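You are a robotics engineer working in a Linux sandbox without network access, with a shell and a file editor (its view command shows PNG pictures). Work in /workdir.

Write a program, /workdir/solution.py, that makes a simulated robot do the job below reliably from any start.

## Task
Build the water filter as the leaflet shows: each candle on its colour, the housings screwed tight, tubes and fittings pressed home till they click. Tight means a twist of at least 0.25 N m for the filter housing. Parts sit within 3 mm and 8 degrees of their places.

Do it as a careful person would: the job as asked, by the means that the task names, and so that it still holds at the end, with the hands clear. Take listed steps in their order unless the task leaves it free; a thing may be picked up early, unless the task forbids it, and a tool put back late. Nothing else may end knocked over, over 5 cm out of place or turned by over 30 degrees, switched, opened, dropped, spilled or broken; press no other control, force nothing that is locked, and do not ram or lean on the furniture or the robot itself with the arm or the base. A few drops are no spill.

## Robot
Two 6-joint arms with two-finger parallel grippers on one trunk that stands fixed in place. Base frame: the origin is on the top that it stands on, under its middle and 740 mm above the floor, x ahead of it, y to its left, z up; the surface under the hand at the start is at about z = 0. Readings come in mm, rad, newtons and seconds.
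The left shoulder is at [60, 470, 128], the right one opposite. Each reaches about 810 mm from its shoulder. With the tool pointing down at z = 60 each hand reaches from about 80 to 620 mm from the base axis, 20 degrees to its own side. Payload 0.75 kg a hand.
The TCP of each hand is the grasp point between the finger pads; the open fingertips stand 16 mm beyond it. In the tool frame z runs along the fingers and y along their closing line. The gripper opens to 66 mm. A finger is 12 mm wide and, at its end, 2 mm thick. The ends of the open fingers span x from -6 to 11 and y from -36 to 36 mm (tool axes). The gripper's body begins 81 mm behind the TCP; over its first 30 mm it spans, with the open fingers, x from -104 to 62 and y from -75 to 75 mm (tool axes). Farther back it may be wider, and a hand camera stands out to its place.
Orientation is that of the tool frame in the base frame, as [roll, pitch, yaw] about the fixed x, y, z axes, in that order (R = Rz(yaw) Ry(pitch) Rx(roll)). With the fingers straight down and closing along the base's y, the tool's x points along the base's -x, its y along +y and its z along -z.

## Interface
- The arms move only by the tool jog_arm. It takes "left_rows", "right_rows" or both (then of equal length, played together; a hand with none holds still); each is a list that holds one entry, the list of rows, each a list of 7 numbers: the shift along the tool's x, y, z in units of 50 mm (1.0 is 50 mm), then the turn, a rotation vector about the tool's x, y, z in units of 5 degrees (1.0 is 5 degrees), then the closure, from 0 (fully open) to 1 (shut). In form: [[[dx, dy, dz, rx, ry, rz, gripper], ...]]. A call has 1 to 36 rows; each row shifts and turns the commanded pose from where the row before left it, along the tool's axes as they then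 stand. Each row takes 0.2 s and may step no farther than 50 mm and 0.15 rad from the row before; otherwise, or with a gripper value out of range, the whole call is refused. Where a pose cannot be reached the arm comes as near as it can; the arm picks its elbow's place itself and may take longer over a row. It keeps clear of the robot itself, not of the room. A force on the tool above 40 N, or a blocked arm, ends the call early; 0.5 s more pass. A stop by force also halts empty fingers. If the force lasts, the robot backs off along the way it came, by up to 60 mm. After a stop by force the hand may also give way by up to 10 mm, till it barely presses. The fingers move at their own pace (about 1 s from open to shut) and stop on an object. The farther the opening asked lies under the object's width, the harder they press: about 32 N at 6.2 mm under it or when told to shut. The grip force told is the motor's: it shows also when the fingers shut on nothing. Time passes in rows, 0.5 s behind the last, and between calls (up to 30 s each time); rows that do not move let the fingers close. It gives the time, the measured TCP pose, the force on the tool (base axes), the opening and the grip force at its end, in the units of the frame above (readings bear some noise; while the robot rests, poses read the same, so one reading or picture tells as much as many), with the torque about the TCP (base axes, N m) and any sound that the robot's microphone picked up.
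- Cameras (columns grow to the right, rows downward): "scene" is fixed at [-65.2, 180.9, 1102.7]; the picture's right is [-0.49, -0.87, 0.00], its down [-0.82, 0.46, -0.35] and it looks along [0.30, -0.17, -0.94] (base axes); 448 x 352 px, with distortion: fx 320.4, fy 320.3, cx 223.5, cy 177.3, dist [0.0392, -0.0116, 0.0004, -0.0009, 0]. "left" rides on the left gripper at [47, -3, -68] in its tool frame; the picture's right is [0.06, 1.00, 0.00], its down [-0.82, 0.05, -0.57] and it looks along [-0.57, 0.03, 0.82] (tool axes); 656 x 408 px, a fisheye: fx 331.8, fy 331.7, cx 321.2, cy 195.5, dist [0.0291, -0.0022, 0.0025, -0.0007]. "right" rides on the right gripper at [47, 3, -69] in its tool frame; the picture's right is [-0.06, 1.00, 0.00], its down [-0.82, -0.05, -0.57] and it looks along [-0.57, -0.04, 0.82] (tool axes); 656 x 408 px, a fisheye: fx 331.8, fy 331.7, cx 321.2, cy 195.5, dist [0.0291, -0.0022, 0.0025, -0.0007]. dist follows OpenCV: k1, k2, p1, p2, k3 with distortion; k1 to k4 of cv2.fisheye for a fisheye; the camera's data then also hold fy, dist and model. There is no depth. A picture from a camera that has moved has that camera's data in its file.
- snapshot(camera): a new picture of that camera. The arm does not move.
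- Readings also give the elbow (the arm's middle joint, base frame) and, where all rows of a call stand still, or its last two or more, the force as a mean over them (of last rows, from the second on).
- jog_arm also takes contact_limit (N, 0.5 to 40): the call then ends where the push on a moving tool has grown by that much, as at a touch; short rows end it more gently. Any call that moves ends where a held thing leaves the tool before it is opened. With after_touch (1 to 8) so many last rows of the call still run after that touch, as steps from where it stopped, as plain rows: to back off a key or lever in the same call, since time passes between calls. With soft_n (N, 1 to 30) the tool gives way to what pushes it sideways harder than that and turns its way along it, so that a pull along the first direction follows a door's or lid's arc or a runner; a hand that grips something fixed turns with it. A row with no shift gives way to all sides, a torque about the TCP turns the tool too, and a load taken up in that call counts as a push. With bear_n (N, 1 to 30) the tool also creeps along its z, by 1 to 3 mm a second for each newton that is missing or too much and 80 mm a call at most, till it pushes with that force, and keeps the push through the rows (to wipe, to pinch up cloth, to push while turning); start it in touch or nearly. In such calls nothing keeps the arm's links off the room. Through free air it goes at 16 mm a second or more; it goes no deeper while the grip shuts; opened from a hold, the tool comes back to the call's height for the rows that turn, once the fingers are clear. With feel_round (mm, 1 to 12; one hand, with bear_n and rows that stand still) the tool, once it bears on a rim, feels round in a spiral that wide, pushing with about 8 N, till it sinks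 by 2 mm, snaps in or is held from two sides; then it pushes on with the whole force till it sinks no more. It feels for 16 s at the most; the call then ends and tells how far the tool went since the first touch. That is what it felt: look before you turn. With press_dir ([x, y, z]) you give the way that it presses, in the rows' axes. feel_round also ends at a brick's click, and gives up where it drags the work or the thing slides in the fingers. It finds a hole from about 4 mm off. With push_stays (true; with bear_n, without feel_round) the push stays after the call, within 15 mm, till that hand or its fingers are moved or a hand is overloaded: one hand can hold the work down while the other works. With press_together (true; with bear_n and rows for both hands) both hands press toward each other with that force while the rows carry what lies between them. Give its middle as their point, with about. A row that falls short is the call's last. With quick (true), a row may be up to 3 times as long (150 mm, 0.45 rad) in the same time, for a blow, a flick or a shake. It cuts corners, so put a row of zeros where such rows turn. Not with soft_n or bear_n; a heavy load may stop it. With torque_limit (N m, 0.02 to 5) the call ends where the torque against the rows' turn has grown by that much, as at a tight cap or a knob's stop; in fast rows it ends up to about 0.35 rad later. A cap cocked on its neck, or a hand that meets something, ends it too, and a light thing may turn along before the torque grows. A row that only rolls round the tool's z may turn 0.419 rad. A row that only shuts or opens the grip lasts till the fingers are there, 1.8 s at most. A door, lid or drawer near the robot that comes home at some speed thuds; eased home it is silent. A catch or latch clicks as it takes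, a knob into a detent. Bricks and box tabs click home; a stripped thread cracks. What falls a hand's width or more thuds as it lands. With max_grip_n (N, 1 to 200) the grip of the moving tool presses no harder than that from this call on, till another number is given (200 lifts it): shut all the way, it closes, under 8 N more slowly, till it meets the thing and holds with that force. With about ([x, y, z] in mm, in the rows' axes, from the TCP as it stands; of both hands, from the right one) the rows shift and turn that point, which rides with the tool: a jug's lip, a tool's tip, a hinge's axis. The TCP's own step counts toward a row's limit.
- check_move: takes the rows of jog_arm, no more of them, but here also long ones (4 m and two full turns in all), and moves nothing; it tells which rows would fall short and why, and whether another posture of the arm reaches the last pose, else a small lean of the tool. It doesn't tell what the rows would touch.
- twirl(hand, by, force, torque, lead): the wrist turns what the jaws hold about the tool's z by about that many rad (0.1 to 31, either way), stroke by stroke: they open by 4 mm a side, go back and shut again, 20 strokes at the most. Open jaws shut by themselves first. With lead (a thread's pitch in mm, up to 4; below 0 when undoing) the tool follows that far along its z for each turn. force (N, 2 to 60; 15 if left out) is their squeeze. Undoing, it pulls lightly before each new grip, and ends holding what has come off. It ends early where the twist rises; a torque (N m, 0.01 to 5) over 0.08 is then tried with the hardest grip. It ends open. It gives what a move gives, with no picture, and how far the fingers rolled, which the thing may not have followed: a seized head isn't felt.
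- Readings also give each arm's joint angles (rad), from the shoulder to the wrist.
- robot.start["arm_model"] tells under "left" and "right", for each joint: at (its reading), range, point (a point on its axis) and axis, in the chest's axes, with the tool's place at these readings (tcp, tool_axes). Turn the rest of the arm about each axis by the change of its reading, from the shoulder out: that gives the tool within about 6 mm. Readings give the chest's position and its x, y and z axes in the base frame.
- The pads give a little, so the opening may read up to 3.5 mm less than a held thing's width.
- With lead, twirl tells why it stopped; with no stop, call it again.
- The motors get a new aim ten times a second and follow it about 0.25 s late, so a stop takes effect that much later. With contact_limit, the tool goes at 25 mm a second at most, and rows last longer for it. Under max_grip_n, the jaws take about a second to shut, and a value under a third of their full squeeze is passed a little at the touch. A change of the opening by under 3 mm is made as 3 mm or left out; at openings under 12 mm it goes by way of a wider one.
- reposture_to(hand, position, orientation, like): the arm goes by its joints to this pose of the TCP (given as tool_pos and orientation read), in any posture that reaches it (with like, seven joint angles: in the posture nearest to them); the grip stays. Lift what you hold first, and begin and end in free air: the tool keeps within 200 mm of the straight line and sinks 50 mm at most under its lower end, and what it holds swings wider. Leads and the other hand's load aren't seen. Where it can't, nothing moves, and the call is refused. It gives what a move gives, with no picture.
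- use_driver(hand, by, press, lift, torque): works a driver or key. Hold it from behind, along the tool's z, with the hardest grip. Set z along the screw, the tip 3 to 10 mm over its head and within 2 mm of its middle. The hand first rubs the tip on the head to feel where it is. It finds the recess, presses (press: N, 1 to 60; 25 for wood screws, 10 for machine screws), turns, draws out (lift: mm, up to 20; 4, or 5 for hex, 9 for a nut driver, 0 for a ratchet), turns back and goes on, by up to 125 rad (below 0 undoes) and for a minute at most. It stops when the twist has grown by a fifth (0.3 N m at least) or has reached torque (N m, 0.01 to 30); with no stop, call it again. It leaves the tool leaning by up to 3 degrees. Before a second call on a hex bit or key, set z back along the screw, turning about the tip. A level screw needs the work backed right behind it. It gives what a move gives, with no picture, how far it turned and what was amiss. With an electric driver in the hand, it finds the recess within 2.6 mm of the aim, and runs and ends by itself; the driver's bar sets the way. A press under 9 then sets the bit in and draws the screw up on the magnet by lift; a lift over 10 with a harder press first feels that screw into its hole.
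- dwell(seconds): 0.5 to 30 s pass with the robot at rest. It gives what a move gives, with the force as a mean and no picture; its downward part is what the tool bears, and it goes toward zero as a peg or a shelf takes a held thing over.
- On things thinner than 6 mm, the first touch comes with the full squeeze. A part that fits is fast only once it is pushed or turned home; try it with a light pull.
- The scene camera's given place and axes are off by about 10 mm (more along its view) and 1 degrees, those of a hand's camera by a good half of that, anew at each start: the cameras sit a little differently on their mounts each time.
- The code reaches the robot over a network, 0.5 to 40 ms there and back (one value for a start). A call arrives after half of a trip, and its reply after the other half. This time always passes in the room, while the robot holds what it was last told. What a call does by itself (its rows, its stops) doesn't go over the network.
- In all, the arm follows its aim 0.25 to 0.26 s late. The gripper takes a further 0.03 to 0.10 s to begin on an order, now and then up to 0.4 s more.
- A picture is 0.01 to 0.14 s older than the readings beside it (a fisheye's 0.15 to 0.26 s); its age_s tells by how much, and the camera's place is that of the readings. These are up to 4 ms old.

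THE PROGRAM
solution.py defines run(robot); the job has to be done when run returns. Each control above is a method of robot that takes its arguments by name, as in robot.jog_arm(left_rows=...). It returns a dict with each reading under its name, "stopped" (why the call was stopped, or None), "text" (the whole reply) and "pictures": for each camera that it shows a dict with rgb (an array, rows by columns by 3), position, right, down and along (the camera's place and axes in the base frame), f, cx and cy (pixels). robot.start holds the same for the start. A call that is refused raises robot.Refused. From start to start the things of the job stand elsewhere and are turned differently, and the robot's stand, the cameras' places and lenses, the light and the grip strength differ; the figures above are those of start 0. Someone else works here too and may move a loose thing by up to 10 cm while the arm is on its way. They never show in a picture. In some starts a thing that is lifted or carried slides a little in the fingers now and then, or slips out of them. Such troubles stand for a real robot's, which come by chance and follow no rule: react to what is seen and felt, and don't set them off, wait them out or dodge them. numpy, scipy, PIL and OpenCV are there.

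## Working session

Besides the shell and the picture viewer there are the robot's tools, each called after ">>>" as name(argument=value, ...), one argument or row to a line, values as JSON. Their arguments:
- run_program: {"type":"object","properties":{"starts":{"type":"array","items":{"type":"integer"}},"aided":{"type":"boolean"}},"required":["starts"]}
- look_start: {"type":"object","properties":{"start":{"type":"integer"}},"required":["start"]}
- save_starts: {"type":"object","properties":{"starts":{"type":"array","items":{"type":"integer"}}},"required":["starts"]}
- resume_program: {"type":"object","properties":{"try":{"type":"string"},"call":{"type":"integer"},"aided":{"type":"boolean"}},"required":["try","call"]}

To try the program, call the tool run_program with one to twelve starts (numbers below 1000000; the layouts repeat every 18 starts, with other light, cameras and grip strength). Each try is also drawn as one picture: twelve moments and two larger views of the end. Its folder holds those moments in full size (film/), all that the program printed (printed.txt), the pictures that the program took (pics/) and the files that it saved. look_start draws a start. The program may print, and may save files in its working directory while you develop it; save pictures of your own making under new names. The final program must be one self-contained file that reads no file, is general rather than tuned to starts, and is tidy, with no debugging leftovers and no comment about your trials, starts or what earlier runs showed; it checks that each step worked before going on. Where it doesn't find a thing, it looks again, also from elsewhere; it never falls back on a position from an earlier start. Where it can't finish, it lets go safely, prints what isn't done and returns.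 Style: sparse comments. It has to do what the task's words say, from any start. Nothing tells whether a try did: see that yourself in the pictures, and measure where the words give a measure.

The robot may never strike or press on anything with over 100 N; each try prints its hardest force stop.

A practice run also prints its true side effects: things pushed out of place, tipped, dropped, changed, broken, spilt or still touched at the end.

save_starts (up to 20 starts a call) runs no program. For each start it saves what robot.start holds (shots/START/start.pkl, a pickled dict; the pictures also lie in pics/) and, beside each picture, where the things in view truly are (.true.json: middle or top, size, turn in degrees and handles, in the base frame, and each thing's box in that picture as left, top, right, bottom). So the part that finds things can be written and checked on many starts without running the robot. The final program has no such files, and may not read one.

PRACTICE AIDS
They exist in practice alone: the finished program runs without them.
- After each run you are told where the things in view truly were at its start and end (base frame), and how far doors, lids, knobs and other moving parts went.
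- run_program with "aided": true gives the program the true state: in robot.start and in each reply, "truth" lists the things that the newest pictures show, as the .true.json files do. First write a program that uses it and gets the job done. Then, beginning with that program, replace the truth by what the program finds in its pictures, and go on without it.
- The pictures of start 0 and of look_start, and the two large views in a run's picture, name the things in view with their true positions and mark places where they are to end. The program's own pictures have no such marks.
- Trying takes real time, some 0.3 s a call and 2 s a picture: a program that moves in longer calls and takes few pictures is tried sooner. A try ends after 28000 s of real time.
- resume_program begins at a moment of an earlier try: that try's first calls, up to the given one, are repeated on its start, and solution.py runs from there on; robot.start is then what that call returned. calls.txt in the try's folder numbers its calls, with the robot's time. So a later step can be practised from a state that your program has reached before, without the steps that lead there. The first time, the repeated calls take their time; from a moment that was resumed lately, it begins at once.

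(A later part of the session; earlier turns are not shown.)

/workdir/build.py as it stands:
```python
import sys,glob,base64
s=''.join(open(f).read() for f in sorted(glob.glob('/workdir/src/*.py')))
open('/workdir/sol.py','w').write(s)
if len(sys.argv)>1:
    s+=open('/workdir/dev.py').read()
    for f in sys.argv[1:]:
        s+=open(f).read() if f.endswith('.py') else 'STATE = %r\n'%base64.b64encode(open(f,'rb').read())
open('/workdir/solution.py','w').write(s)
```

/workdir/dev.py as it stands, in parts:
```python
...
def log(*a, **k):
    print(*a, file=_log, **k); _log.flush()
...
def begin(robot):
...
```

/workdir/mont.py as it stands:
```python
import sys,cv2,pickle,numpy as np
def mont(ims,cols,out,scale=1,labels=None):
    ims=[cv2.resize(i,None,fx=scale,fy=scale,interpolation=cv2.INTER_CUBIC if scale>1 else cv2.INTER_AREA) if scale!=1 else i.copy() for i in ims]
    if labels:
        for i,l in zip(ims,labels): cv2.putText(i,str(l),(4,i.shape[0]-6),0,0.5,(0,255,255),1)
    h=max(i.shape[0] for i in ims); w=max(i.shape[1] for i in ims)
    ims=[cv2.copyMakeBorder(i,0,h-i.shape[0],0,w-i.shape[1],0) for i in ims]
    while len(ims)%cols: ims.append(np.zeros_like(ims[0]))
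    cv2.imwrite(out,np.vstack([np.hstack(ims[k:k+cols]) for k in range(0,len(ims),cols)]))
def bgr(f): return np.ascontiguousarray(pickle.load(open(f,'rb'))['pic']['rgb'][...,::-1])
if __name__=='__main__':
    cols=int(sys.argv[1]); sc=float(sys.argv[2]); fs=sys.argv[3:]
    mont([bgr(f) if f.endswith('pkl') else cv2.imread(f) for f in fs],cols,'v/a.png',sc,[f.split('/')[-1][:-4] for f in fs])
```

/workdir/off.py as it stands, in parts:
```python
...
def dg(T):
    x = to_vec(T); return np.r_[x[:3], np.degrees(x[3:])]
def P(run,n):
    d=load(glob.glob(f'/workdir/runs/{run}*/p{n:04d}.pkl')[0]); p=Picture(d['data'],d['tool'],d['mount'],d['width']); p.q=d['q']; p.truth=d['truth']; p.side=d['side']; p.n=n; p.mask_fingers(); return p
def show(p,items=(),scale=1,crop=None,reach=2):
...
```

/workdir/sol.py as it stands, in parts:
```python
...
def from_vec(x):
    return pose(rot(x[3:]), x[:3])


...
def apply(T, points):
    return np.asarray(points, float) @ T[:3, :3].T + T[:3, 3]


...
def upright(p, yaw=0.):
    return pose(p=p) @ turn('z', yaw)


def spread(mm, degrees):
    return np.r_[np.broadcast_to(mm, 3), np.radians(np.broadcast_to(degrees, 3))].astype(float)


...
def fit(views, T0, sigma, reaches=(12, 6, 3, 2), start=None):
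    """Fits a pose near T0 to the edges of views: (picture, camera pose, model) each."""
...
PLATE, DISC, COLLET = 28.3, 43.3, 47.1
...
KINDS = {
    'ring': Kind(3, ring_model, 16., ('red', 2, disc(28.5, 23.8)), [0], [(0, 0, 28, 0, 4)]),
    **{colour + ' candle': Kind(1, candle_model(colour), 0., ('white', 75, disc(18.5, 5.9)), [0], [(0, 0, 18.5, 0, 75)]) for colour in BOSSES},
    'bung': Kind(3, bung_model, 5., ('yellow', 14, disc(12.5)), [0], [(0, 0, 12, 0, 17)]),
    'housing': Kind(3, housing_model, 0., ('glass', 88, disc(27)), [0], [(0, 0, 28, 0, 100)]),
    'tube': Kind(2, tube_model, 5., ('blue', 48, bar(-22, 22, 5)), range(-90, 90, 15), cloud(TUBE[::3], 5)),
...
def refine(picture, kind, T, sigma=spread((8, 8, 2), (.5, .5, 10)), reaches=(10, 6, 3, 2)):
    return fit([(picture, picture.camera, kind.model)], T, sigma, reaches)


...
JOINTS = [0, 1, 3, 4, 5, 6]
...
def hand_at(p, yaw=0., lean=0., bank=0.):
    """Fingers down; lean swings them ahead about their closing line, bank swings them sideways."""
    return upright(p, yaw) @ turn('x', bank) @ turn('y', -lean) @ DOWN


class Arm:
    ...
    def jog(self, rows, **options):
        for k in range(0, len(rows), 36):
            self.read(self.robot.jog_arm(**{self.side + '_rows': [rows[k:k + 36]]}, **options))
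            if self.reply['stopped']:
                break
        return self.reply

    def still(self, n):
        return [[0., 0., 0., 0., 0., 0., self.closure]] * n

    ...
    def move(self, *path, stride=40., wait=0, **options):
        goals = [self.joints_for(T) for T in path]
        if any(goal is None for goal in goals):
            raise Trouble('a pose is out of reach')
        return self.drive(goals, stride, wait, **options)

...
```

```bash
cd /workdir; cut -c1-400 runs/013*/log.txt
```

```text
1row [-1.77 -1.79  0.02  3.78  3.66 -6.42] [0.71 1.54 0.72 3.87 3.05 2.91]
4row [-2.15 -4.09  1.87  6.38  3.4  -7.25] [0.54 0.42 0.42 2.67 2.31 1.49]
runup1 [-1.39 -4.4   3.12  2.4  -1.34 -4.83] [0.43 0.47 0.83 2.51 3.48 1.53]
runup3 [-0.76 -4.4   3.21  1.9  -0.89 -2.03] [0.43 0.52 0.5  1.4  3.19 0.95]
runup6 [-1.91 -4.7   5.27  1.22 -2.24 -5.71] [1.87 0.8  0.97 2.24 2.73 3.83]
dither [ -5.41 -10.85  11.63   5.31  -0.41 -10.98] [1.4  3.96 5.47 1.36 2.88 2.29]
ditherall [ -4.13 -22.44  20.64   4.01  -1.99  -7.71] [3.9  2.57 2.89 2.03 2.68 3.25]
J2 [-5.9  26.11 -0.16  4.15  1.16 -8.28]
J2 [  0.39 -20.11   0.12  -1.     6.09  -1.42]
J2 [ 0.14 16.09 -0.19 -0.02 -8.68  0.4 ]
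J2 [-2.68 -9.45  0.24 -0.14  1.9  -2.66]
J2 [-1.31 13.   -0.43  1.66 -1.38  3.17]
J2 [  1.09 -10.63  -0.02  -2.04   5.94  -0.48]
3 [ 0.   0.  -0.5 -0.5  4.3  4.3  4.3  4.3  4.3  3.7  3.7 13.5 13.5 15.4 15.4  7.9  7.9  7.9  7.9  7.9  7.9  7.9  7.9  0.7]
4 [ 0.   0.   0.1  5.1  5.1  5.1  5.1  5.7  5.7 13.3 12.2 12.2 12.2 12.2 12.2 12.2 12.2 12.2  9.6  9.6  9.6  5.9  5.9  5.9]
```

```bash
cd /workdir && cat > exp.py <<'E'
def run(robot):
    J=begin(robot); robot=J.robot; R=J.right; room=J.room
    R.move(hand_at([250,-200,150],0),wait=2)
    r=robot.check_move(right_rows=[R.still(1)]); log({k:v for k,v in r.items() if k!='text'})
    r=robot.check_move(right_rows=[[[-20,0,0,0,0,0,0]]])
    def st(): return np.r_[R.reply['right_tool_pos'],np.array(R.reply['right_joint angles'])[JOINTS]*1e3-q0,(R.q-np.array(R.reply['right_joint angles'])[JOINTS])*1e3]
    q0=np.array(R.reply['right_joint angles'])[JOINTS]*1e3
    def rep(name):
        for k in range(3):
            R.jog([[.2,.2,-.2,.5,.5,.5,0],[0]*7]+R.rows(from_vec(np.r_[10,10,-10,np.radians([2.5]*3)]),np.eye(4),9)); log(name,st().round(1))
    rep('base')
    for name,rows in (('x.004',[[.004,0,0,0,0,0,0]]*25),('x.013-.026',[[.013,0,0,0,0,0,0]]*24+[[-.026,0,0,0,0,0,0]]*12),('y.0014',[[0,.0014,0,0,0,0,0]]*36)):
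        R.jog(rows); rep(name)
    for k in range(4): R.jog(R.still(1)); log('still',st().round(1))
E
python3 build.py exp.py runs/010_start12/s0061.pkl
```

```text
(no output)
```

>>> resume_program(
  try="010_start12",
  call=61,
)

```text
start 12: the program ran to its end; ended at 112 s after 22 calls; force stops 0; side effects: none; picture: runs/014_start12/film.png
truly, at the start (base frame, mm): sealing ring middle [236.0, -454.0, 18.0], turned -87.0 degrees; sediment candle middle [405.0, -103.0, 38.0], turned -87.0 degrees; candle bung middle [260.0, -570.0, 14.0], turned -89.0 degrees; sealing ring middle [324.0, -450.0, 18.0], turned -87.0 degrees; carbon candle middle [404.0, 56.0, 38.0], turned -97.0 degrees; candle bung middle [318.0, -569.0, 14.0], turned -89.0 degrees; sealing ring middle [412.0, -446.0, 18.0], turned -87.0 degrees; mineral candle middle [408.0, -22.0, 38.0], turned -83.0 degrees; candle bung middle [376.0, -568.0, 14.0], turned -89.0 degrees; filter housing middle [413.0, -180.0, 50.0], turned -92.0 degrees; filter housing middle [398.0, -275.0, 50.0], turned -87.0 degrees; filter housing middle [407.0, -361.0, 50.0], turned -87.0 degrees; link tube middle [124.0, 68.0, 32.0], turned -80.0 degrees; link tube middle [173.0, 77.0, 32.0], turned -80.0 degrees; inlet elbow middle [268.0, 77.0, 25.0], turned -80.0 degrees; pressure gauge middle [225.0, 112.0, 26.0], turned -80.0 degrees
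truly, at the end (base frame, mm): sealing ring middle [236.0, -454.0, 18.0], turned -87.0 degrees; sediment candle middle [405.0, -103.0, 38.0], turned -87.0 degrees; candle bung middle [260.0, -570.0, 14.0], turned -89.0 degrees; sealing ring middle [324.0, -450.0, 18.0], turned -87.0 degrees; carbon candle middle [404.0, 56.0, 38.0], turned -97.0 degrees; candle bung middle [318.0, -569.0, 14.0], turned -89.0 degrees; sealing ring middle [412.0, -446.0, 18.0], turned -87.0 degrees; mineral candle middle [408.0, -22.0, 38.0], turned -83.0 degrees; candle bung middle [376.0, -568.0, 14.0], turned -89.0 degrees; filter housing middle [413.0, -180.0, 50.0], turned -92.0 degrees; filter housing middle [398.0, -275.0, 50.0], turned -87.0 degrees; filter housing middle [407.0, -361.0, 50.0], turned -87.0 degrees; link tube middle [124.0, 68.0, 32.0], turned -80.0 degrees; link tube middle [173.0, 77.0, 32.0], turned -80.0 degrees; inlet elbow middle [268.0, 77.0, 25.0], turned -80.0 degrees; pressure gauge middle [225.0, 112.0, 26.0], turned -80.0 degrees
```

```bash
cd /workdir; cut -c1-700 runs/014*/log.txt
```

```text
   #63 t=72 check_move None ['every row is in reach']
{'stopped': None, 'every row is in reach': '', 'pictures': {}}
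base [ 249.1 -201.4  145.5    9.     7.    -7.     0.     5.    11.    -0.2    1.    -1.4    0.4   -0.8    0.6]
base [ 249.4 -200.9  145.7   10.     9.   -11.    -2.     5.    11.     0.2    0.4    0.3    0.1   -0.2    0.7]
base [ 249.  -200.9  145.    12.    10.   -11.    -2.     5.    16.    -1.1    1.2    0.7    0.7    0.4   -1.9]
x.004 [ 245.5 -201.8  144.8   17.     2.     2.     0.     2.    21.     0.4   -0.2   -0.7    0.2   -0.2    0.3]
x.004 [ 245.5 -201.7  145.9   16.     2.    -2.     3.     7.    16.     0.1    0.1   -0.8   -0.4    0.3    0.2]
x.004 [ 245.4 -202.9  146.7   16.    -2.    -2.    -2.    11.    18.     0.2    1.8   -0.8    1.5    1.3    0. ]
x.013-.026 [ 243.1 -201.7  146.3   24.    -2.     0.    -2.    11.    28.     1.6    1.7   -1.2   -0.9    0.7    1.1]
x.013-.026 [ 243.3 -202.9  145.5   19.    -4.     5.     1.     7.    23.     1.2    0.5    0.     0.7   -0.2    0.6]
x.013-.026 [ 241.7 -203.4  145.2   24.   -11.    14.     1.     0.    25.    -0.     1.    -0.5   -0.1    0.7   -0.2]
y.0014 [ 242.2 -198.2  146.1   31.     5.    -7.     1.     7.    33.     0.4    0.3   -0.3    0.     1.7    1.9]
y.0014 [ 242.5 -198.4  144.4   30.     7.    -2.     0.     2.    30.     0.9   -0.6   -0.7   -0.1    0.2   -0.1]
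y.0014 [ 243.4 -199.1  144.7   30.     5.    -4.    -2.     4.    30.    -1.2    0.7    1.2   -0.4   -1.1    0.4]
still [ 243.5 -199.1  144.4   30.     5.    -2.    -2.     2.    28.    -1.4    1.1   -0.2   -0.6   -0.2   -1.6]
still [ 243.5 -199.1  144.4   30.     5.    -2.    -2.     2.    28.    -1.4    1.1   -0.2   -0.6   -0.2   -1.6]
still [ 243.5 -199.1  144.4   30.     5.    -2.    -2.     2.    28.    -1.4    1.1   -0.2   -0.6   -0.2   -1.6]
still [ 243.5 -199.1  144.4   30.     5.    -2.    -2.     2.    28.    -1.4    1.1   -0.2   -0.6   -0.2   -1.6]
```

```bash
cd /workdir
cat > t10.py <<'E'
from off import *
ims=[]
for n,c in ((25,(403.6,-99.4)),(28,(407,-98))):
    p=P('009',n); f=refine(p,KINDS['cream candle'],upright([*c,0]),reaches=(6,3,2)); ims.append(show(p,[(f.T,KINDS['cream candle'].model)],4,(apply(f.T,[0,0,40]),55)))
    g=fit([(p,p.camera,KINDS['cream candle'].model)],f.T,spread(10,3)); print(dg(g.T),g.hits,g.tried)
p=P('009',107); f=refine(p,KINDS['cream candle'],upright([404,-100,0])); ims.append(show(p,[(f.T,KINDS['cream candle'].model)],2.4,(apply(f.T,[0,0,40]),90)))
mont(ims,3,'v/a.png')
E
python3 t10.py
```

```text
[397.12 -98.33   7.92   0.09   0.66  10.29] 115 142
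[ 404.14 -101.6     6.8     2.49   -1.16  -10.31] 94 144
```

View /workdir/v/a.png

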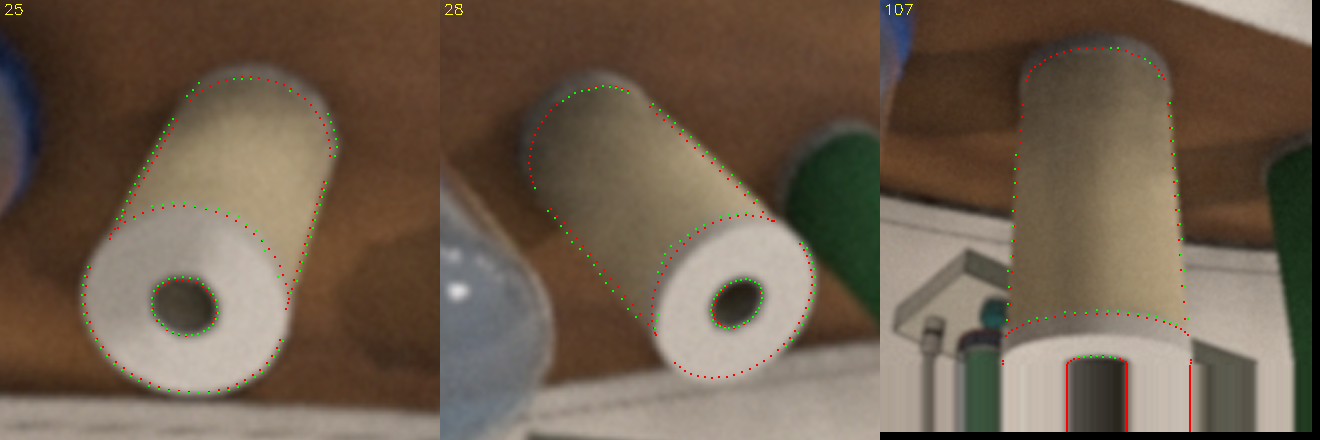

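```bash
cd /workdir && ls && wc -l src/*.py *.py && cat src/a_vision.py
```

```text
F.pkl
G.pkl
a.txt
base.py
build.py
dev.py
exp.py
geo.py
mont.py
off.py
pics
poses.pkl
poses2.pkl
runs
shape.py
shots
sol.py
solution.py
src
start0
t1.py
t10.py
t11.py
t2.py
t3.py
t4.py
t5.py
t6.py
t7.py
t8.py
t9.py
v
vis.py
   332 src/a_vision.py
   138 src/b_kit.py
   161 src/c_arm.py
    96 src/d_calib.py
   170 src/e_room.py
   124 src/f_job.py
    41 base.py
     8 build.py
    53 dev.py
    14 exp.py
    29 geo.py
    13 mont.py
    46 off.py
    40 shape.py
  1021 sol.py
  1089 solution.py
    37 t1.py
     7 t10.py
     7 t11.py
    15 t2.py
    63 t3.py
    19 t4.py
    30 t5.py
    24 t6.py
     8 t7.py
     9 t8.py
    51 t9.py
    54 vis.py
  3699 total
"""Builds the three-stage water filter in the order of its leaflet."""
from collections import namedtuple

import cv2
import numpy as np
from scipy.optimize import least_squares
from scipy.spatial.transform import Rotation

UP = np.array([0., 0., 1.])


class Trouble(Exception):
    pass


# ---------------------------------------------------------------- geometry

def pose(R=None, p=None):
    T = np.eye(4)
    if R is not None:
        T[:3, :3] = R
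    if p is not None:
        T[:3, 3] = p
    return T


def shift(x=0., y=0., z=0.):
    return pose(p=[x, y, z])


def rot(v):
    return cv2.Rodrigues(np.asarray(v, float))[0]


def turn(axis, degrees):
    return pose(rot(np.eye(3)['xyz'.index(axis)] * np.radians(degrees)))


def inv(T):
    return pose(T[:3, :3].T, -T[:3, :3].T @ T[:3, 3])


def rotvec(R):
    return Rotation.from_matrix(R).as_rotvec()


def from_vec(x):
    return pose(rot(x[3:]), x[:3])


def to_vec(T):
    return np.r_[T[:3, 3], rotvec(T[:3, :3])]


def apply(T, points):
    return np.asarray(points, float) @ T[:3, :3].T + T[:3, 3]


def unit(v):
    return v / (np.linalg.norm(v, axis=-1, keepdims=True) + 1e-12)


def yaw_of(T):
    return np.degrees(np.arctan2(T[1, 0] - T[0, 1], T[0, 0] + T[1, 1]))


def tilt_of(T):
    return np.degrees(np.arccos(np.clip(T[2, 2], -1, 1)))


def upright(p, yaw=0.):
    return pose(p=p) @ turn('z', yaw)


def spread(mm, degrees):
    return np.r_[np.broadcast_to(mm, 3), np.radians(np.broadcast_to(degrees, 3))].astype(float)


def ramp(x, a, b):
    return np.clip((x - a) / (b - a), 0, 1)


# ---------------------------------------------------------------- pictures

def tint(colours, name):
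    """How well white-balanced colours match a named material, from 0 to 1."""
    if name is None:
        return np.ones(colours.shape[:-1], np.float32)
    flat = np.maximum(colours, 1e-3).astype(np.float32).reshape(-1, 1, 3)
    h, s, v = np.moveaxis(cv2.cvtColor(flat, cv2.COLOR_RGB2HSV).reshape(colours.shape), -1, 0)
    hue, sat, val = TINTS[name]
    fit = 1. if hue is None else ramp(np.abs((h - hue[0] + 180) % 360 - 180), hue[1] + hue[2], hue[1])
    for x, edges in ((s, sat), (v, val)):
        for none, full in edges:
            fit = fit * ramp(x, none, full)
    return fit


TINTS = {
    'blue': ((218, 18, 8), [(.25, .5)], [(.12, .2)]),
    'green': ((135, 25, 8), [(.2, .4)], [(.08, .15)]),
    'teal': ((180, 16, 8), [(.25, .45)], [(.08, .15)]),
    'cream': ((42, 10, 8), [(.08, .17), (.48, .38)], [(.35, .5)]),
    'yellow': ((45, 8, 5), [(.55, .7)], [(.25, .4)]),
    'orange': ((19, 6, 4), [(.62, .74)], [(.15, .28)]),
    'glass': ((215, 25, 15), [(.02, .1), (.55, .45)], [(.3, .42)]),
    'red': ((2, 10, 8), [(.35, .55)], [(.2, .32)]),
    'wood': ((27, 8, 8), [(.25, .4)], [(.12, .2)]),
    'black': (None, [(.4, .25)], [(.42, .3)]),
    'dark': (None, [], [(.4, .28)]),
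    'grey': (None, [(.25, .14)], [(.3, .42)]),
    'white': (None, [(.2, .1)], [(.45, .65)]),
}

Edge = namedtuple('Edge', 'points tangents outward inner outer')
Fit = namedtuple('Fit', 'T hits tried')


def line(a, b, outward, n, inner, outer=None):
    a, b = np.array(a, float), np.array(b, float)
    points = a + np.linspace(0, 1, n)[:, None] * (b - a)
    return Edge(points, np.tile(unit(b - a), (n, 1)), np.tile(np.array(outward, float), (n, 1)), inner, outer)


def circle(centre, radius, n, inner, outer=None, hole=False):
    a = np.arange(n) * 2 * np.pi / n
    out = np.c_[np.cos(a), np.sin(a), 0 * a]
    return Edge(centre + radius * out, np.cross(UP, out), -out if hole else out, inner, outer)


def keep(edge, chosen):
    return Edge(*(field[chosen] for field in edge[:3]), *edge[3:])


def facing(edge, eye):
    return (edge.outward * unit(eye - edge.points)).sum(1)


def far(edge, eye, limit=.05):
    return keep(edge, facing(edge, eye) < limit)


def near(edge, eye, limit=.05):
    return keep(edge, facing(edge, eye) > limit)


def flanks(path, radius, eye, inner, outer=None):
    """The two outlines of a round bar that runs along path."""
    path = np.asarray(path, float)
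    along = unit(np.gradient(path, axis=0))
    sight = eye - path
    across = sight - (sight * along).sum(1)[:, None] * along
    k = np.minimum(radius / np.linalg.norm(across, axis=1), 1)[:, None]
    clear = (np.linalg.norm(across, axis=1) > .25 * np.linalg.norm(sight, axis=1)) & (k[:, 0] < .95)
    edges = []
    for side in (-1, 1):
        out = k * unit(across) + side * np.sqrt(1 - k * k) * unit(np.cross(along, across))
        edges.append(keep(Edge(path + radius * out, along, out, inner, outer), clear))
    return edges


def post(z0, z1, n, x=0., y=0.):
    return np.c_[np.full(n, x), np.full(n, y), np.linspace(z0, z1, n)]


def bend(y, z, radius, first, last, n=8):
    a = np.radians(np.linspace(first, last, n))
    return np.c_[0 * a, y + radius * np.cos(a), z + radius * np.sin(a)]


def lathe(*profile):
    """Points on a round solid, from (radius, height) pairs."""
    return np.concatenate([circle([0, 0, z], radius, 60, None).points for radius, z in profile])


def outline(points, eye, n, inner, outer=None):
    """The outline of a convex solid."""
    middle = points.mean(0)
    ahead = unit(middle - eye)
    right = unit(np.cross(ahead, np.eye(3)[np.abs(ahead).argmin()]))
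    flat = (points - eye) @ np.c_[right, np.cross(ahead, right)] / ((points - eye) @ ahead)[:, None]
    hull = cv2.convexHull(1000 * flat.astype(np.float32), returnPoints=False)[:, 0]
    hull = np.r_[hull, hull[0]]
    run = np.r_[0, np.linalg.norm(np.diff(flat[hull], axis=0), axis=1).cumsum()]
    share, k = np.modf(np.interp((np.arange(n) + .5) / n * run[-1], run, np.arange(len(run))))
    a, b = points[hull[k.astype(int)]], points[hull[k.astype(int) + 1]]
    spots = a + share[:, None] * (b - a)
    out = unit(np.cross(b - a, spots - eye))
    return Edge(spots, unit(b - a), out * np.sign((out * (spots - middle)).sum(1))[:, None], inner, outer)


def finger_model(width):
    def model(eye):
        edges = []
        for s in (-1, 1):
            y = width / 2
            front, back = np.array([8.66, s * (y - .24), 14.76]), np.array([-1.18, s * (y - .24), 14.76])
            root, rim, ridge = np.array([-21.17, s * (y + 5.36), -40]), front + [0, s * 1.97, 0], [15.54, s * (y + 17), -20]
            edges += [line(.85 * front + .15 * back, .15 * front + .85 * back, [0, -s, 1], 12, 'dark'),
                      line(.95 * back + .05 * root, root, [-1, -s, 0], 30, 'dark'),
                      line(.95 * rim + .05 * np.array(ridge), ridge, [1, s, 1], 30, 'dark')]
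        return edges
    return model


class Picture:
    """A hand camera's picture, with the camera's place in the room and in the tool."""

    def __init__(self, data, tool, mount, width):
        self.data, self.tool, self.mount, self.width = data, tool, mount, width
        rgb = data['rgb'].astype(np.float32)
        smooth = cv2.GaussianBlur(rgb, (0, 0), 1.5)
        low = smooth.min(2)
        white = np.median(smooth[low >= np.percentile(low, 96)], 0)
        white = np.clip(white / white[1], [.9, 1, .84], [1.14, 1, 1.04]) * np.clip(white[1], 165, 240)
        self.img = cv2.GaussianBlur(rgb / white.astype(np.float32), (0, 0), .7)
        self.free = np.ones(low.shape, np.uint8)
        self.free[:4], self.free[-4:], self.free[:, :4], self.free[:, -4:] = 0, 0, 0, 0
        self.screens = []

    @property
    def camera(self):
        return self.tool @ self.mount

    def mask_fingers(self):
        for s in (-1, 1):
            y = self.width / 2
            corners = np.array([(9.5, y - 1, 15.3), (-1.8, y - 1, 15.3), (-34, y + 8, -75), (-34, y + 90, -75), (30, y + 60, -68),
                                (24, y + 45, -38), (19, y + 21, -24), (9.5, y + 2.3, 15.3)]) * [1, s, 1]
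            outline = np.concatenate([np.linspace(a, b, 12) for a, b in zip(corners, np.roll(corners, -1, 0))])
            cv2.fillPoly(self.free, [self.project(apply(inv(self.mount), outline)).round().astype(np.int32)], 0)

    def project(self, P):
        d = self.data
        r = np.hypot(P[..., 0], P[..., 1]) + 1e-9
        angle = np.arctan2(r, P[..., 2])
        k = angle * np.polyval([*d['dist'][::-1], 1], np.minimum(angle, 1.6) ** 2) / r
        return np.stack([d['f'] * P[..., 0] * k + d['cx'], d['fy'] * P[..., 1] * k + d['cy']], -1)

    def on_level(self, uv, z):
        """Where the sight lines through these pixels meet the level z."""
        d = self.data
        xy = (np.asarray(uv, float) - [d['cx'], d['cy']]) / [d['f'], d['fy']]
        angle = bent = np.linalg.norm(xy, axis=-1, keepdims=True) + 1e-9
        for _ in range(6):
            angle = bent / np.polyval([*d['dist'][::-1], 1], angle ** 2)
        C = self.camera
        ray = np.concatenate([np.sin(angle) * xy / bent, np.cos(angle)], -1) @ C[:3, :3].T
        return C[:3, 3] + ray * (z - C[2, 3]) / np.minimum(ray[..., 2:], -1e-3)

    def sample(self, uv):
        grid = uv.reshape(len(uv), -1, 2).astype(np.float32)
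        return cv2.remap(self.img, grid, None, cv2.INTER_CUBIC, borderMode=cv2.BORDER_REPLICATE).reshape(*uv.shape[:-1], 3)

    def shows(self, Pc):
        """Which points, given in the camera's frame, are neither masked nor behind a known post."""
        uv = self.project(Pc)
        h, w = self.free.shape
        ok = (self.free[np.clip(uv[:, 1], 0, h - 1).astype(int), np.clip(uv[:, 0], 0, w - 1).astype(int)] > 0) & (Pc[:, 2] > 15)
        for T, radius, z0, z1 in self.screens:
            local = inv(T) @ self.camera
            eye, ray = local[:3, 3], Pc @ local[:3, :3].T
            dz = np.where(np.abs(ray[:, 2]) < 1e-6, 1e-6, ray[:, 2])
            t0, t1 = np.sort([(z0 - eye[2]) / dz, (z1 - eye[2]) / dz], 0).clip(0, 1)
            t = np.clip(-ray[:, :2] @ eye[:2] / ((ray[:, :2] ** 2).sum(1) + 1e-9), t0, t1)
            ok &= (t1 <= t0) | (np.linalg.norm(eye[:2] + t[:, None] * ray[:, :2], axis=1) > radius)
        return ok

    def blobs(self, name, least=25):
        """The pixels of each patch of a material."""
        mask = ((tint(self.img, name) > .5) & (self.free > 0)).astype(np.uint8)
        count, labels, stats, _ = cv2.connectedComponentsWithStats(mask)
        return [np.argwhere(labels == i)[:, ::-1] for i in range(1, count) if stats[i, 4] >= least]

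    def plan_view(self, z):
        """The picture as seen from above on the level z, 2 mm a pixel: colours, validity and each pixel's place."""
        C = self.camera
        span = 2 * np.arange(-int(.75 * (C[2, 3] - z)) - 20, int(.75 * (C[2, 3] - z)) + 21)
        spots = np.stack([*np.meshgrid(C[0, 3] + span, C[1, 3] + span), np.full((len(span),) * 2, z)], -1)
        local = apply(inv(C), spots)
        return self.sample(self.project(local)), self.shows(local.reshape(-1, 3)).reshape(len(span), -1), spots

    def trace(self, T, edge, reach):
        """Looks across an edge, placed by T in the camera's frame, for where it really is."""
        edge = keep(edge, self.shows(apply(T, edge.points)))
        if not len(edge.points):
            return np.zeros((0, 3)), np.zeros((0, 2)), np.zeros((0, 2)), 0
        uv = self.project(apply(T, edge.points))
        along = unit(self.project(apply(T, edge.points + .3 * edge.tangents)) - uv)
        normal = along[:, ::-1] * [-1, 1]
        outward = self.project(apply(T, edge.points + .3 * edge.outward)) - uv
        normal *= np.where((normal * outward).sum(1) < 0, -1, 1)[:, None]
        gap = 4
        steps = np.arange(-int(2 * reach) - gap - 1, int(2 * reach) + gap + 2) * .5
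        grid = uv[:, None] + steps[None, :, None] * normal[:, None]
        colours = sum(self.sample(grid + k * along[:, None]) for k in (-1, 0, 1)) / 3
        slope = np.linalg.norm(colours[:, 2:] - colours[:, :-2], axis=2)[:, gap - 1:1 - gap]
        inside = tint(colours, edge.inner)
        match = inside[:, :-2 * gap] * tint(colours, edge.outer)[:, 2 * gap:]
        if edge.inner:
            match = match * (1 - inside[:, 2 * gap:])
        steps = steps[gap:-gap]
        peak = (slope[:, 1:-1] >= slope[:, 2:]) & (slope[:, 1:-1] > slope[:, :-2])
        score = peak * match[:, 1:-1] * np.sqrt(slope[:, 1:-1]) * (1 - .4 * (steps[1:-1] / reach) ** 2)
        i, j = np.arange(len(uv)), score.argmax(1) + 1
        before, top, after = slope[i, j - 1], slope[i, j], slope[i, j + 1]
        offset = steps[j] + .25 * (before - after) / np.minimum(before - 2 * top + after, -1e-6)
        ok = (score[i, j - 1] > 0) & (match[i, j] > .25) & (top > .025)
        return edge.points[ok], (uv + offset[:, None] * normal)[ok], normal[ok], len(uv)


def fit(views, T0, sigma, reaches=(12, 6, 3, 2), start=None):
    """Fits a pose near T0 to the edges of views: (picture, camera pose, model) each."""
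    x = np.zeros(6) if start is None else to_vec(inv(T0) @ start)
    for reach in reaches:
        found, tried = [], 0
        for picture, camera, model in views:
            T = inv(camera) @ T0 @ from_vec(x)
            traces = [picture.trace(T, edge, reach) for edge in model(inv(T)[:3, 3])]
            found.append((picture, inv(camera) @ T0, *(np.concatenate([t[k] for t in traces]) for k in range(3))))
            tried += sum(t[3] for t in traces)

        def misses(x):
            D = from_vec(x)
            return np.concatenate([((p.project(apply(T @ D, P)) - uv) * n).sum(1) for p, T, P, uv, n in found])

        for scale in (reach / 2, reach / 3, reach / 4, reach / 4):
            r = misses(x)
            J = np.array([(misses(x + 1e-5 * e) - r) * 1e5 for e in np.eye(6)]).T
            w = 1 / (1 + (r / scale) ** 2) / max(1., reach / 4) ** 2
            x = x - np.linalg.solve(J.T @ (J * w[:, None]) + np.diag(sigma ** -2.), J.T @ (w * r) + x / sigma ** 2)
    return Fit(T0 @ from_vec(x), int((np.abs(misses(x)) < 1).sum()), tried)
```

```bash
cd /workdir && cat src/b_kit.py src/c_arm.py
```

```text
# ---------------------------------------------------------------- the kit

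PLATE, DISC, COLLET = 28.3, 43.3, 47.1
NEAR_ROW = -66.9
BOSSES = {'cream': 90., 'black': 0., 'green': -90.}
COLLETS = [(NEAR_ROW, y, 'blue') for y in (70, 20, -20, -70)] + [(NEAR_ROW, 120, 'black'), (0, 147.9, 'orange')]


def head_model(eye):
    edges = [circle([0, y, DISC], 19.9, 48, colour, 'grey') for colour, y in BOSSES.items()]
    edges += [far(circle([x, y, COLLET], 7.88, 28, colour, 'grey'), eye, .1) for x, y, colour in COLLETS]
    x0, x1, y, z = -89.9, 39.33, 169.65, DISC - 15.83
    sides = [([x0, -y + 6, z], [x0, y - 6, z], [-1, 0, 0], 60), ([x1, -y + 6, z], [x1, y - 6, z], [1, 0, 0], 60),
             ([x0 + 6, y, z], [x1 - 6, y, z], [0, 1, 0], 30), ([x0 + 6, -y, z], [x1 - 6, -y, z], [0, -1, 0], 30)]
    return edges + [far(line(*side, 'white', 'wood'), eye, 0) for side in sides]


def ring_model(eye):
    return flanks(circle([0, 0, 2], 26.2, 60, None).points, 2, eye, 'red')


def candle_model(colour):
    return lambda eye: [far(circle([0, 0, 75], 18.5, 60, 'white'), eye, 0), near(circle([0, 0, 71], 18.5, 60, None, colour), eye, .1),
                        circle([0, 0, 75], 5.9, 30, 'white', hole=True), *flanks(post(10, 66, 16), 17.8, eye, colour),
                        near(circle([0, 0, 5], 17.8, 60, colour), eye, .08)]


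def bung_model(eye):
    return [outline(lathe((12, 8.9), (12, 16), (11.6, 17)), eye, 70, 'yellow')]


def housing_model(eye):
    return [near(circle([0, 0, 0], 28.2, 90, 'blue'), eye, .02),
            outline(lathe((27.2, 14), (27.2, 88), (26, 92), (12, 100)), eye, 120, None)]


TUBE = np.r_[post(22, 37, 8, y=25), bend(15, 38, 10, 0, 90), np.linspace([0, 13, 48], [0, -13, 48], 12),
             bend(-15, 38, 10, 90, 180), post(37, 22, 8, y=-25)]


def tube_model(eye):
    return flanks(TUBE, 4.76, eye, 'blue')


def gauge_model(eye):
    return [circle([0, 0, 42], 18.3, 90, 'white', 'dark'), near(circle([0, 0, 26.7], 20, 60, None), eye, .05)]


def elbow_model(eye):
    barrel = apply(shift(z=33) @ turn('x', -90), lathe((7.5, 4), (7.5, 19.5), (6.5, 22)))
    return [outline(lathe((8, 21.6), (8, 39), (6.1, 41)), eye, 60, 'orange'), outline(barrel, eye, 60, 'orange')]


def cap_model(eye):
    return [outline(lathe((13.3, 0), (13.3, 16), (12.5, 17)), eye, 70, 'teal')]


SPOUT = np.r_[post(42, 134, 24), bend(24, 136, 24, 180, 90, 12), bend(46, 136, 24, 90, 0, 12), post(133, 122, 4, y=70)]


def spout_model(eye):
    return flanks(SPOUT, 4.2, eye, None) + flanks(post(22, 34, 6), 7.5, eye, None)


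def disc(outer, inner=0.):
    return lambda x, y: np.maximum(np.hypot(x, y) - outer, inner - np.hypot(x, y) if inner else -outer)


def bar(y0, y1, radius):
    return lambda x, y: np.hypot(x, y - np.clip(y, y0, y1)) - radius


def cloud(points, radius):
    return [(x, y, radius, z - radius, z + radius) for x, y, z in points]


# A part's frame lies at the middle of its foot. rest: that foot's height where the part is kept. mark: the material, the height
# and the shape of its top. posts: upright cylinders (x, y, radius, bottom, top) that it fills.
Kind = namedtuple('Kind', 'count model rest mark yaws posts')
KINDS = {
    'ring': Kind(3, ring_model, 16., ('red', 2, disc(28.5, 23.8)), [0], [(0, 0, 28, 0, 4)]),
    **{colour + ' candle': Kind(1, candle_model(colour), 0., ('white', 75, disc(18.5, 5.9)), [0], [(0, 0, 18.5, 0, 75)]) for colour in BOSSES},
    'bung': Kind(3, bung_model, 5., ('yellow', 14, disc(12.5)), [0], [(0, 0, 12, 0, 17)]),
    'housing': Kind(3, housing_model, 0., ('glass', 88, disc(27)), [0], [(0, 0, 28, 0, 100)]),
    'tube': Kind(2, tube_model, 5., ('blue', 48, bar(-22, 22, 5)), range(-90, 90, 15), cloud(TUBE[::3], 5)),
    'gauge': Kind(1, gauge_model, 5., ('white', 42, disc(18.3)), [0], [(0, 0, 20, 0, 42)]),
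    'elbow': Kind(1, elbow_model, 4., ('orange', 33, bar(0, 15, 8)), range(-180, 180, 30), [(0, 0, 8, 0, 41), (0, 15, 8, 25, 41)]),
    'cap': Kind(1, cap_model, 0., ('teal', 12, disc(14)), [0], [(0, 0, 13.5, 0, 17)]),
    'spout': Kind(1, spout_model, 4., None, [0], cloud(np.r_[post(5, 35, 4), SPOUT[::2]], 6)),
}


def candidates(picture, kind):
    """Poses at which the picture shows the top of such a part."""
    colour, height, shape = kind.mark
    colours, seen, spots = picture.plan_view(kind.rest + height)
    match = (tint(colours, colour) * seen).astype(np.float32)
    x, y = np.meshgrid(*[np.arange(-34., 35, 2)] * 2)
    scores = []
    for yaw in np.radians(kind.yaws):
        gap = shape(x * np.cos(yaw) + y * np.sin(yaw), y * np.cos(yaw) - x * np.sin(yaw))
        inside, beside = gap < 0, (gap > 1) & (gap < 6)
        beside = beside / np.maximum(np.hypot(x, y), 3) ** 2
        scores.append(cv2.filter2D(match, -1, inside / inside.sum() - beside / beside.sum()))
    best, which, found = np.max(scores, 0), np.argmax(scores, 0), []
    while best.max() > .38 and len(found) < 7:
        peak = np.unravel_index(best.argmax(), best.shape)
        found.append(upright(spots[peak] - height * UP, kind.yaws[which[peak]]))
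        best[np.linalg.norm(spots - spots[peak], axis=-1) < 30] = 0
    return found


def refine(picture, kind, T, sigma=spread((8, 8, 2), (.5, .5, 10)), reaches=(10, 6, 3, 2)):
    return fit([(picture, picture.camera, kind.model)], T, sigma, reaches)


def find_border(pictures, heading, beyond):
    """The nearest straight end of the wooden top toward a heading: a frame with x across it, and its seen length."""
    way, points = turn('z', heading)[:3, 0], []
    for picture in pictures:
        colours, seen, spots = picture.plan_view(0.)
        wood, pale = (seen & (tint(colours, name) > .4) for name in ('wood', 'grey'))
        step = -np.round(way[1::-1]).astype(int)
        ends = wood & ~np.roll(wood, step, (0, 1)) & np.roll(pale, 8 * step, (0, 1)) & (spots @ way > beyond)
        points.append(spots[ends])
    points, lines = np.concatenate(points), []
    for yaw in heading + np.arange(-25, 25.1, 1):
        x, y, _ = apply(turn('z', -yaw), points).T
        for level in np.unique(np.round(x / 4) * 4):
            along = np.unique(np.round(y[np.abs(x - level) < 4] / 4)) * 4
            if len(along) > 35:
                lines.append((len(along) - .15 * level / np.cos(np.radians(yaw - heading)), yaw, level, along[1], along[-2]))
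    if not lines:
        return None, 0
    _, yaw, level, first, last = max(lines)
    return turn('z', yaw) @ shift(level, (first + last) / 2), last - first


# ---------------------------------------------------------------- the arms

JOINTS = [0, 1, 3, 4, 5, 6]
DOWN = pose(np.diag([-1., 1., -1.]))
OPEN = 66.
PLAY = np.array([5., 8., 8., 4., 2., 5.]) / 1000


def hand_at(p, yaw=0., lean=0., bank=0.):
    """Fingers down; lean swings them ahead about their closing line, bank swings them sideways."""
    return upright(p, yaw) @ turn('x', bank) @ turn('y', -lean) @ DOWN


class Arm:
    def __init__(self, robot, side):
        self.robot, self.side = robot, side
        start = robot.start
        model = start['arm_model'][side]
        self.axes = unit(np.array(model['axis'], float)[JOINTS])
        self.points = np.array(model['point'], float)[JOINTS] + start['chest position']
        self.zero = np.array(model['at'])[JOINTS]
        self.limits = np.array(model['range'])[JOINTS]
        self.home = pose(Rotation.from_matrix(np.array(model['tool_axes']).T).as_matrix(),
                         np.add(model['tcp'], start['chest position']))
        self.offsets, self.base, self.slack = np.zeros(6), np.zeros(3), np.zeros(6)
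        self.read(start)
        self.closure = 1 - min(self.width / OPEN, 1.)
        shot = start['pictures'][side]
        axes = Rotation.from_matrix(np.array([shot['right'], shot['down'], shot['along']]).T).as_matrix()
        self.mount = inv(self.tool) @ pose(axes, shot['position'])

    def chain(self, q):
        T, axes, points = np.eye(4), [], []
        for axis, point, angle in zip(self.axes, self.points, q - self.zero):
            axes.append(T[:3, :3] @ axis)
            points.append(apply(T, point))
            R = rot(axis * angle)
            T = T @ pose(R, point - R @ point)
        T = T @ self.home
        return T, np.c_[np.cross(axes, T[:3, 3] - points), axes].T

    def solve(self, T, q):
        for _ in range(40):
            now, J = self.chain(q)
            miss = np.r_[T[:3, 3] - now[:3, 3], 200 * rotvec(T[:3, :3] @ now[:3, :3].T)]
            if np.abs(miss).max() < .005:
                return q
            J[3:] *= 200
            step = np.linalg.solve(J.T @ J + 4 * np.eye(6), J.T @ miss)
            q = q + step * min(1., .5 / np.abs(step).max())
        return None

    def true_pose(self, q):
        return pose(p=self.base) @ self.chain(q + self.offsets)[0]

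    def joints_for(self, T):
        """Joint readings that put the fingers at T, elbow up and wrist unflipped; None if there are none."""
        T = pose(p=-self.base) @ T
        wrist = T[:3, 3] - 200 * T[:3, 2] - self.points[1]
        heading = np.arctan2(wrist[1], wrist[0])
        sign = self.axes[0, 2]
        twist = (heading - np.arctan2(-T[0, 1], T[1, 1]) + np.pi) % (2 * np.pi) - np.pi
        q = self.solve(T, np.array([sign * heading, 0, 1.6, 0, 1.4, sign * twist]))
        if q is None:
            return None
        q = q - self.offsets
        inside = (q > self.limits[:, 0] + .04).all() and (q < self.limits[:, 1] - .04).all()
        return q if inside else None

    def read(self, reply):
        self.reply = reply
        told = pose(Rotation.from_euler('xyz', reply[self.side + '_orientation']).as_matrix(), reply[self.side + '_tool_pos'])
        coarse = np.array(reply[self.side + '_joint angles'])[JOINTS]
        q = self.solve(told, coarse)
        self.q = coarse if q is None or np.abs(q - coarse).max() > .01 else q
        self.width = reply[self.side + '_gripper_width']
        self.force = np.array(reply[self.side + '_force'])

    @property
    def tool(self):
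        return self.true_pose(self.q)

    def jog(self, rows, **options):
        for k in range(0, len(rows), 36):
            self.read(self.robot.jog_arm(**{self.side + '_rows': [rows[k:k + 36]]}, **options))
            if self.reply['stopped']:
                break
        return self.reply

    def still(self, n):
        return [[0., 0., 0., 0., 0., 0., self.closure]] * n

    def rows(self, A, B, stride):
        way, spin = B[:3, 3] - A[:3, 3], rotvec(A[:3, :3].T @ B[:3, :3])
        n = max(1, int(np.ceil(max(np.linalg.norm(way) / stride, np.linalg.norm(spin) / .14))))
        return [[*map(float, (A[:3, :3] @ rot(spin * k / n)).T @ way / n / 50), *map(float, np.degrees(spin) / n / 5), self.closure]
                for k in range(n)]

    def drive(self, goals, stride, wait=0, **options):
        """Runs through joint goals in straight lines, taking up the play that friction leaves in each joint."""
        before, aim = self.q, self.chain(self.q + self.slack)[0]
        q, slack, rows = self.q, self.slack, []
        for goal in goals:
            (A, _), (B, J) = self.chain(q), self.chain(goal)
            ending = np.linalg.lstsq(J, np.r_[B[:3, 3] - A[:3, 3], rotvec(B[:3, :3] @ A[:3, :3].T)], rcond=None)[0]
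            moves = np.abs(ending) > 4e-4
            slack = np.where(moves, np.sign(ending) * np.maximum(PLAY, np.sign(ending) * slack), slack)
            target = self.chain(goal + slack)[0]
            rows += self.rows(aim, target, stride)
            q, aim = goal, target
        self.jog(rows + self.still(wait), **options)
        ran = np.abs(self.q - before) > .002
        left = np.clip(q + slack - self.q, -1.6 * PLAY, 1.6 * PLAY)
        self.slack = np.where(ran & moves, np.sign(ending) * PLAY, left)
        if self.reply['stopped']:
            self.slack = np.zeros(6)
        return self.reply['stopped']

    def move(self, *path, stride=40., wait=0, **options):
        goals = [self.joints_for(T) for T in path]
        if any(goal is None for goal in goals):
            raise Trouble('a pose is out of reach')
        return self.drive(goals, stride, wait, **options)

    def settle(self, T, tip=(0, 0, 15), within=.5, height=1., tries=8):
        """Brings a point of the tool to where pose T puts it; small errors are left to the finer wrist joints."""
        tip = np.asarray(tip, float)
        for _ in range(tries):
            now = self.tool
            miss = np.r_[apply(T, tip) - apply(now, tip), rotvec(T[:3, :3] @ now[:3, :3].T)]
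            if np.hypot(*miss[:2]) < within and abs(miss[2]) < height and np.linalg.norm(miss[3:]) < .015:
                return True
            J = self.chain(self.q + self.offsets)[1]
            J[:3] += np.cross(J[3:].T, now[:3, :3] @ tip).T
            weight = np.array([1, 1, .6 * within / height, 30, 30, 30])
            J, miss = J * weight[:, None], miss * weight
            best = None
            for used in ([3, 4], [3, 4, 5], [0, 3, 4, 5], [1, 3, 4, 5], [2, 3, 4, 5], [1, 2, 3, 4, 5], [0, 1, 2, 3, 4, 5]):
                step = np.zeros(6)
                step[used] = np.linalg.lstsq(J[:, used], miss, rcond=None)[0]
                cost = np.sum((J @ step - miss) ** 2) + np.sum((J[:, used] * .0008) ** 2)
                if best is None or cost < best[0]:
                    best = cost, step
            if self.drive([self.q + best[1]], 10.):
                return False
        return False

    def grip(self, width, **options):
        self.closure = float(np.clip(1 - width / OPEN, 0, 1))
        self.jog(self.still(2), **options)
        return self.width

    def look(self, masked=True):
        self.jog(self.still(1))
        picture = Picture(self.robot.snapshot(camera=self.side)['pictures'][self.side], self.tool, self.mount, self.width)
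        picture.q = self.q
        if masked:
            picture.mask_fingers()
        return picture
```

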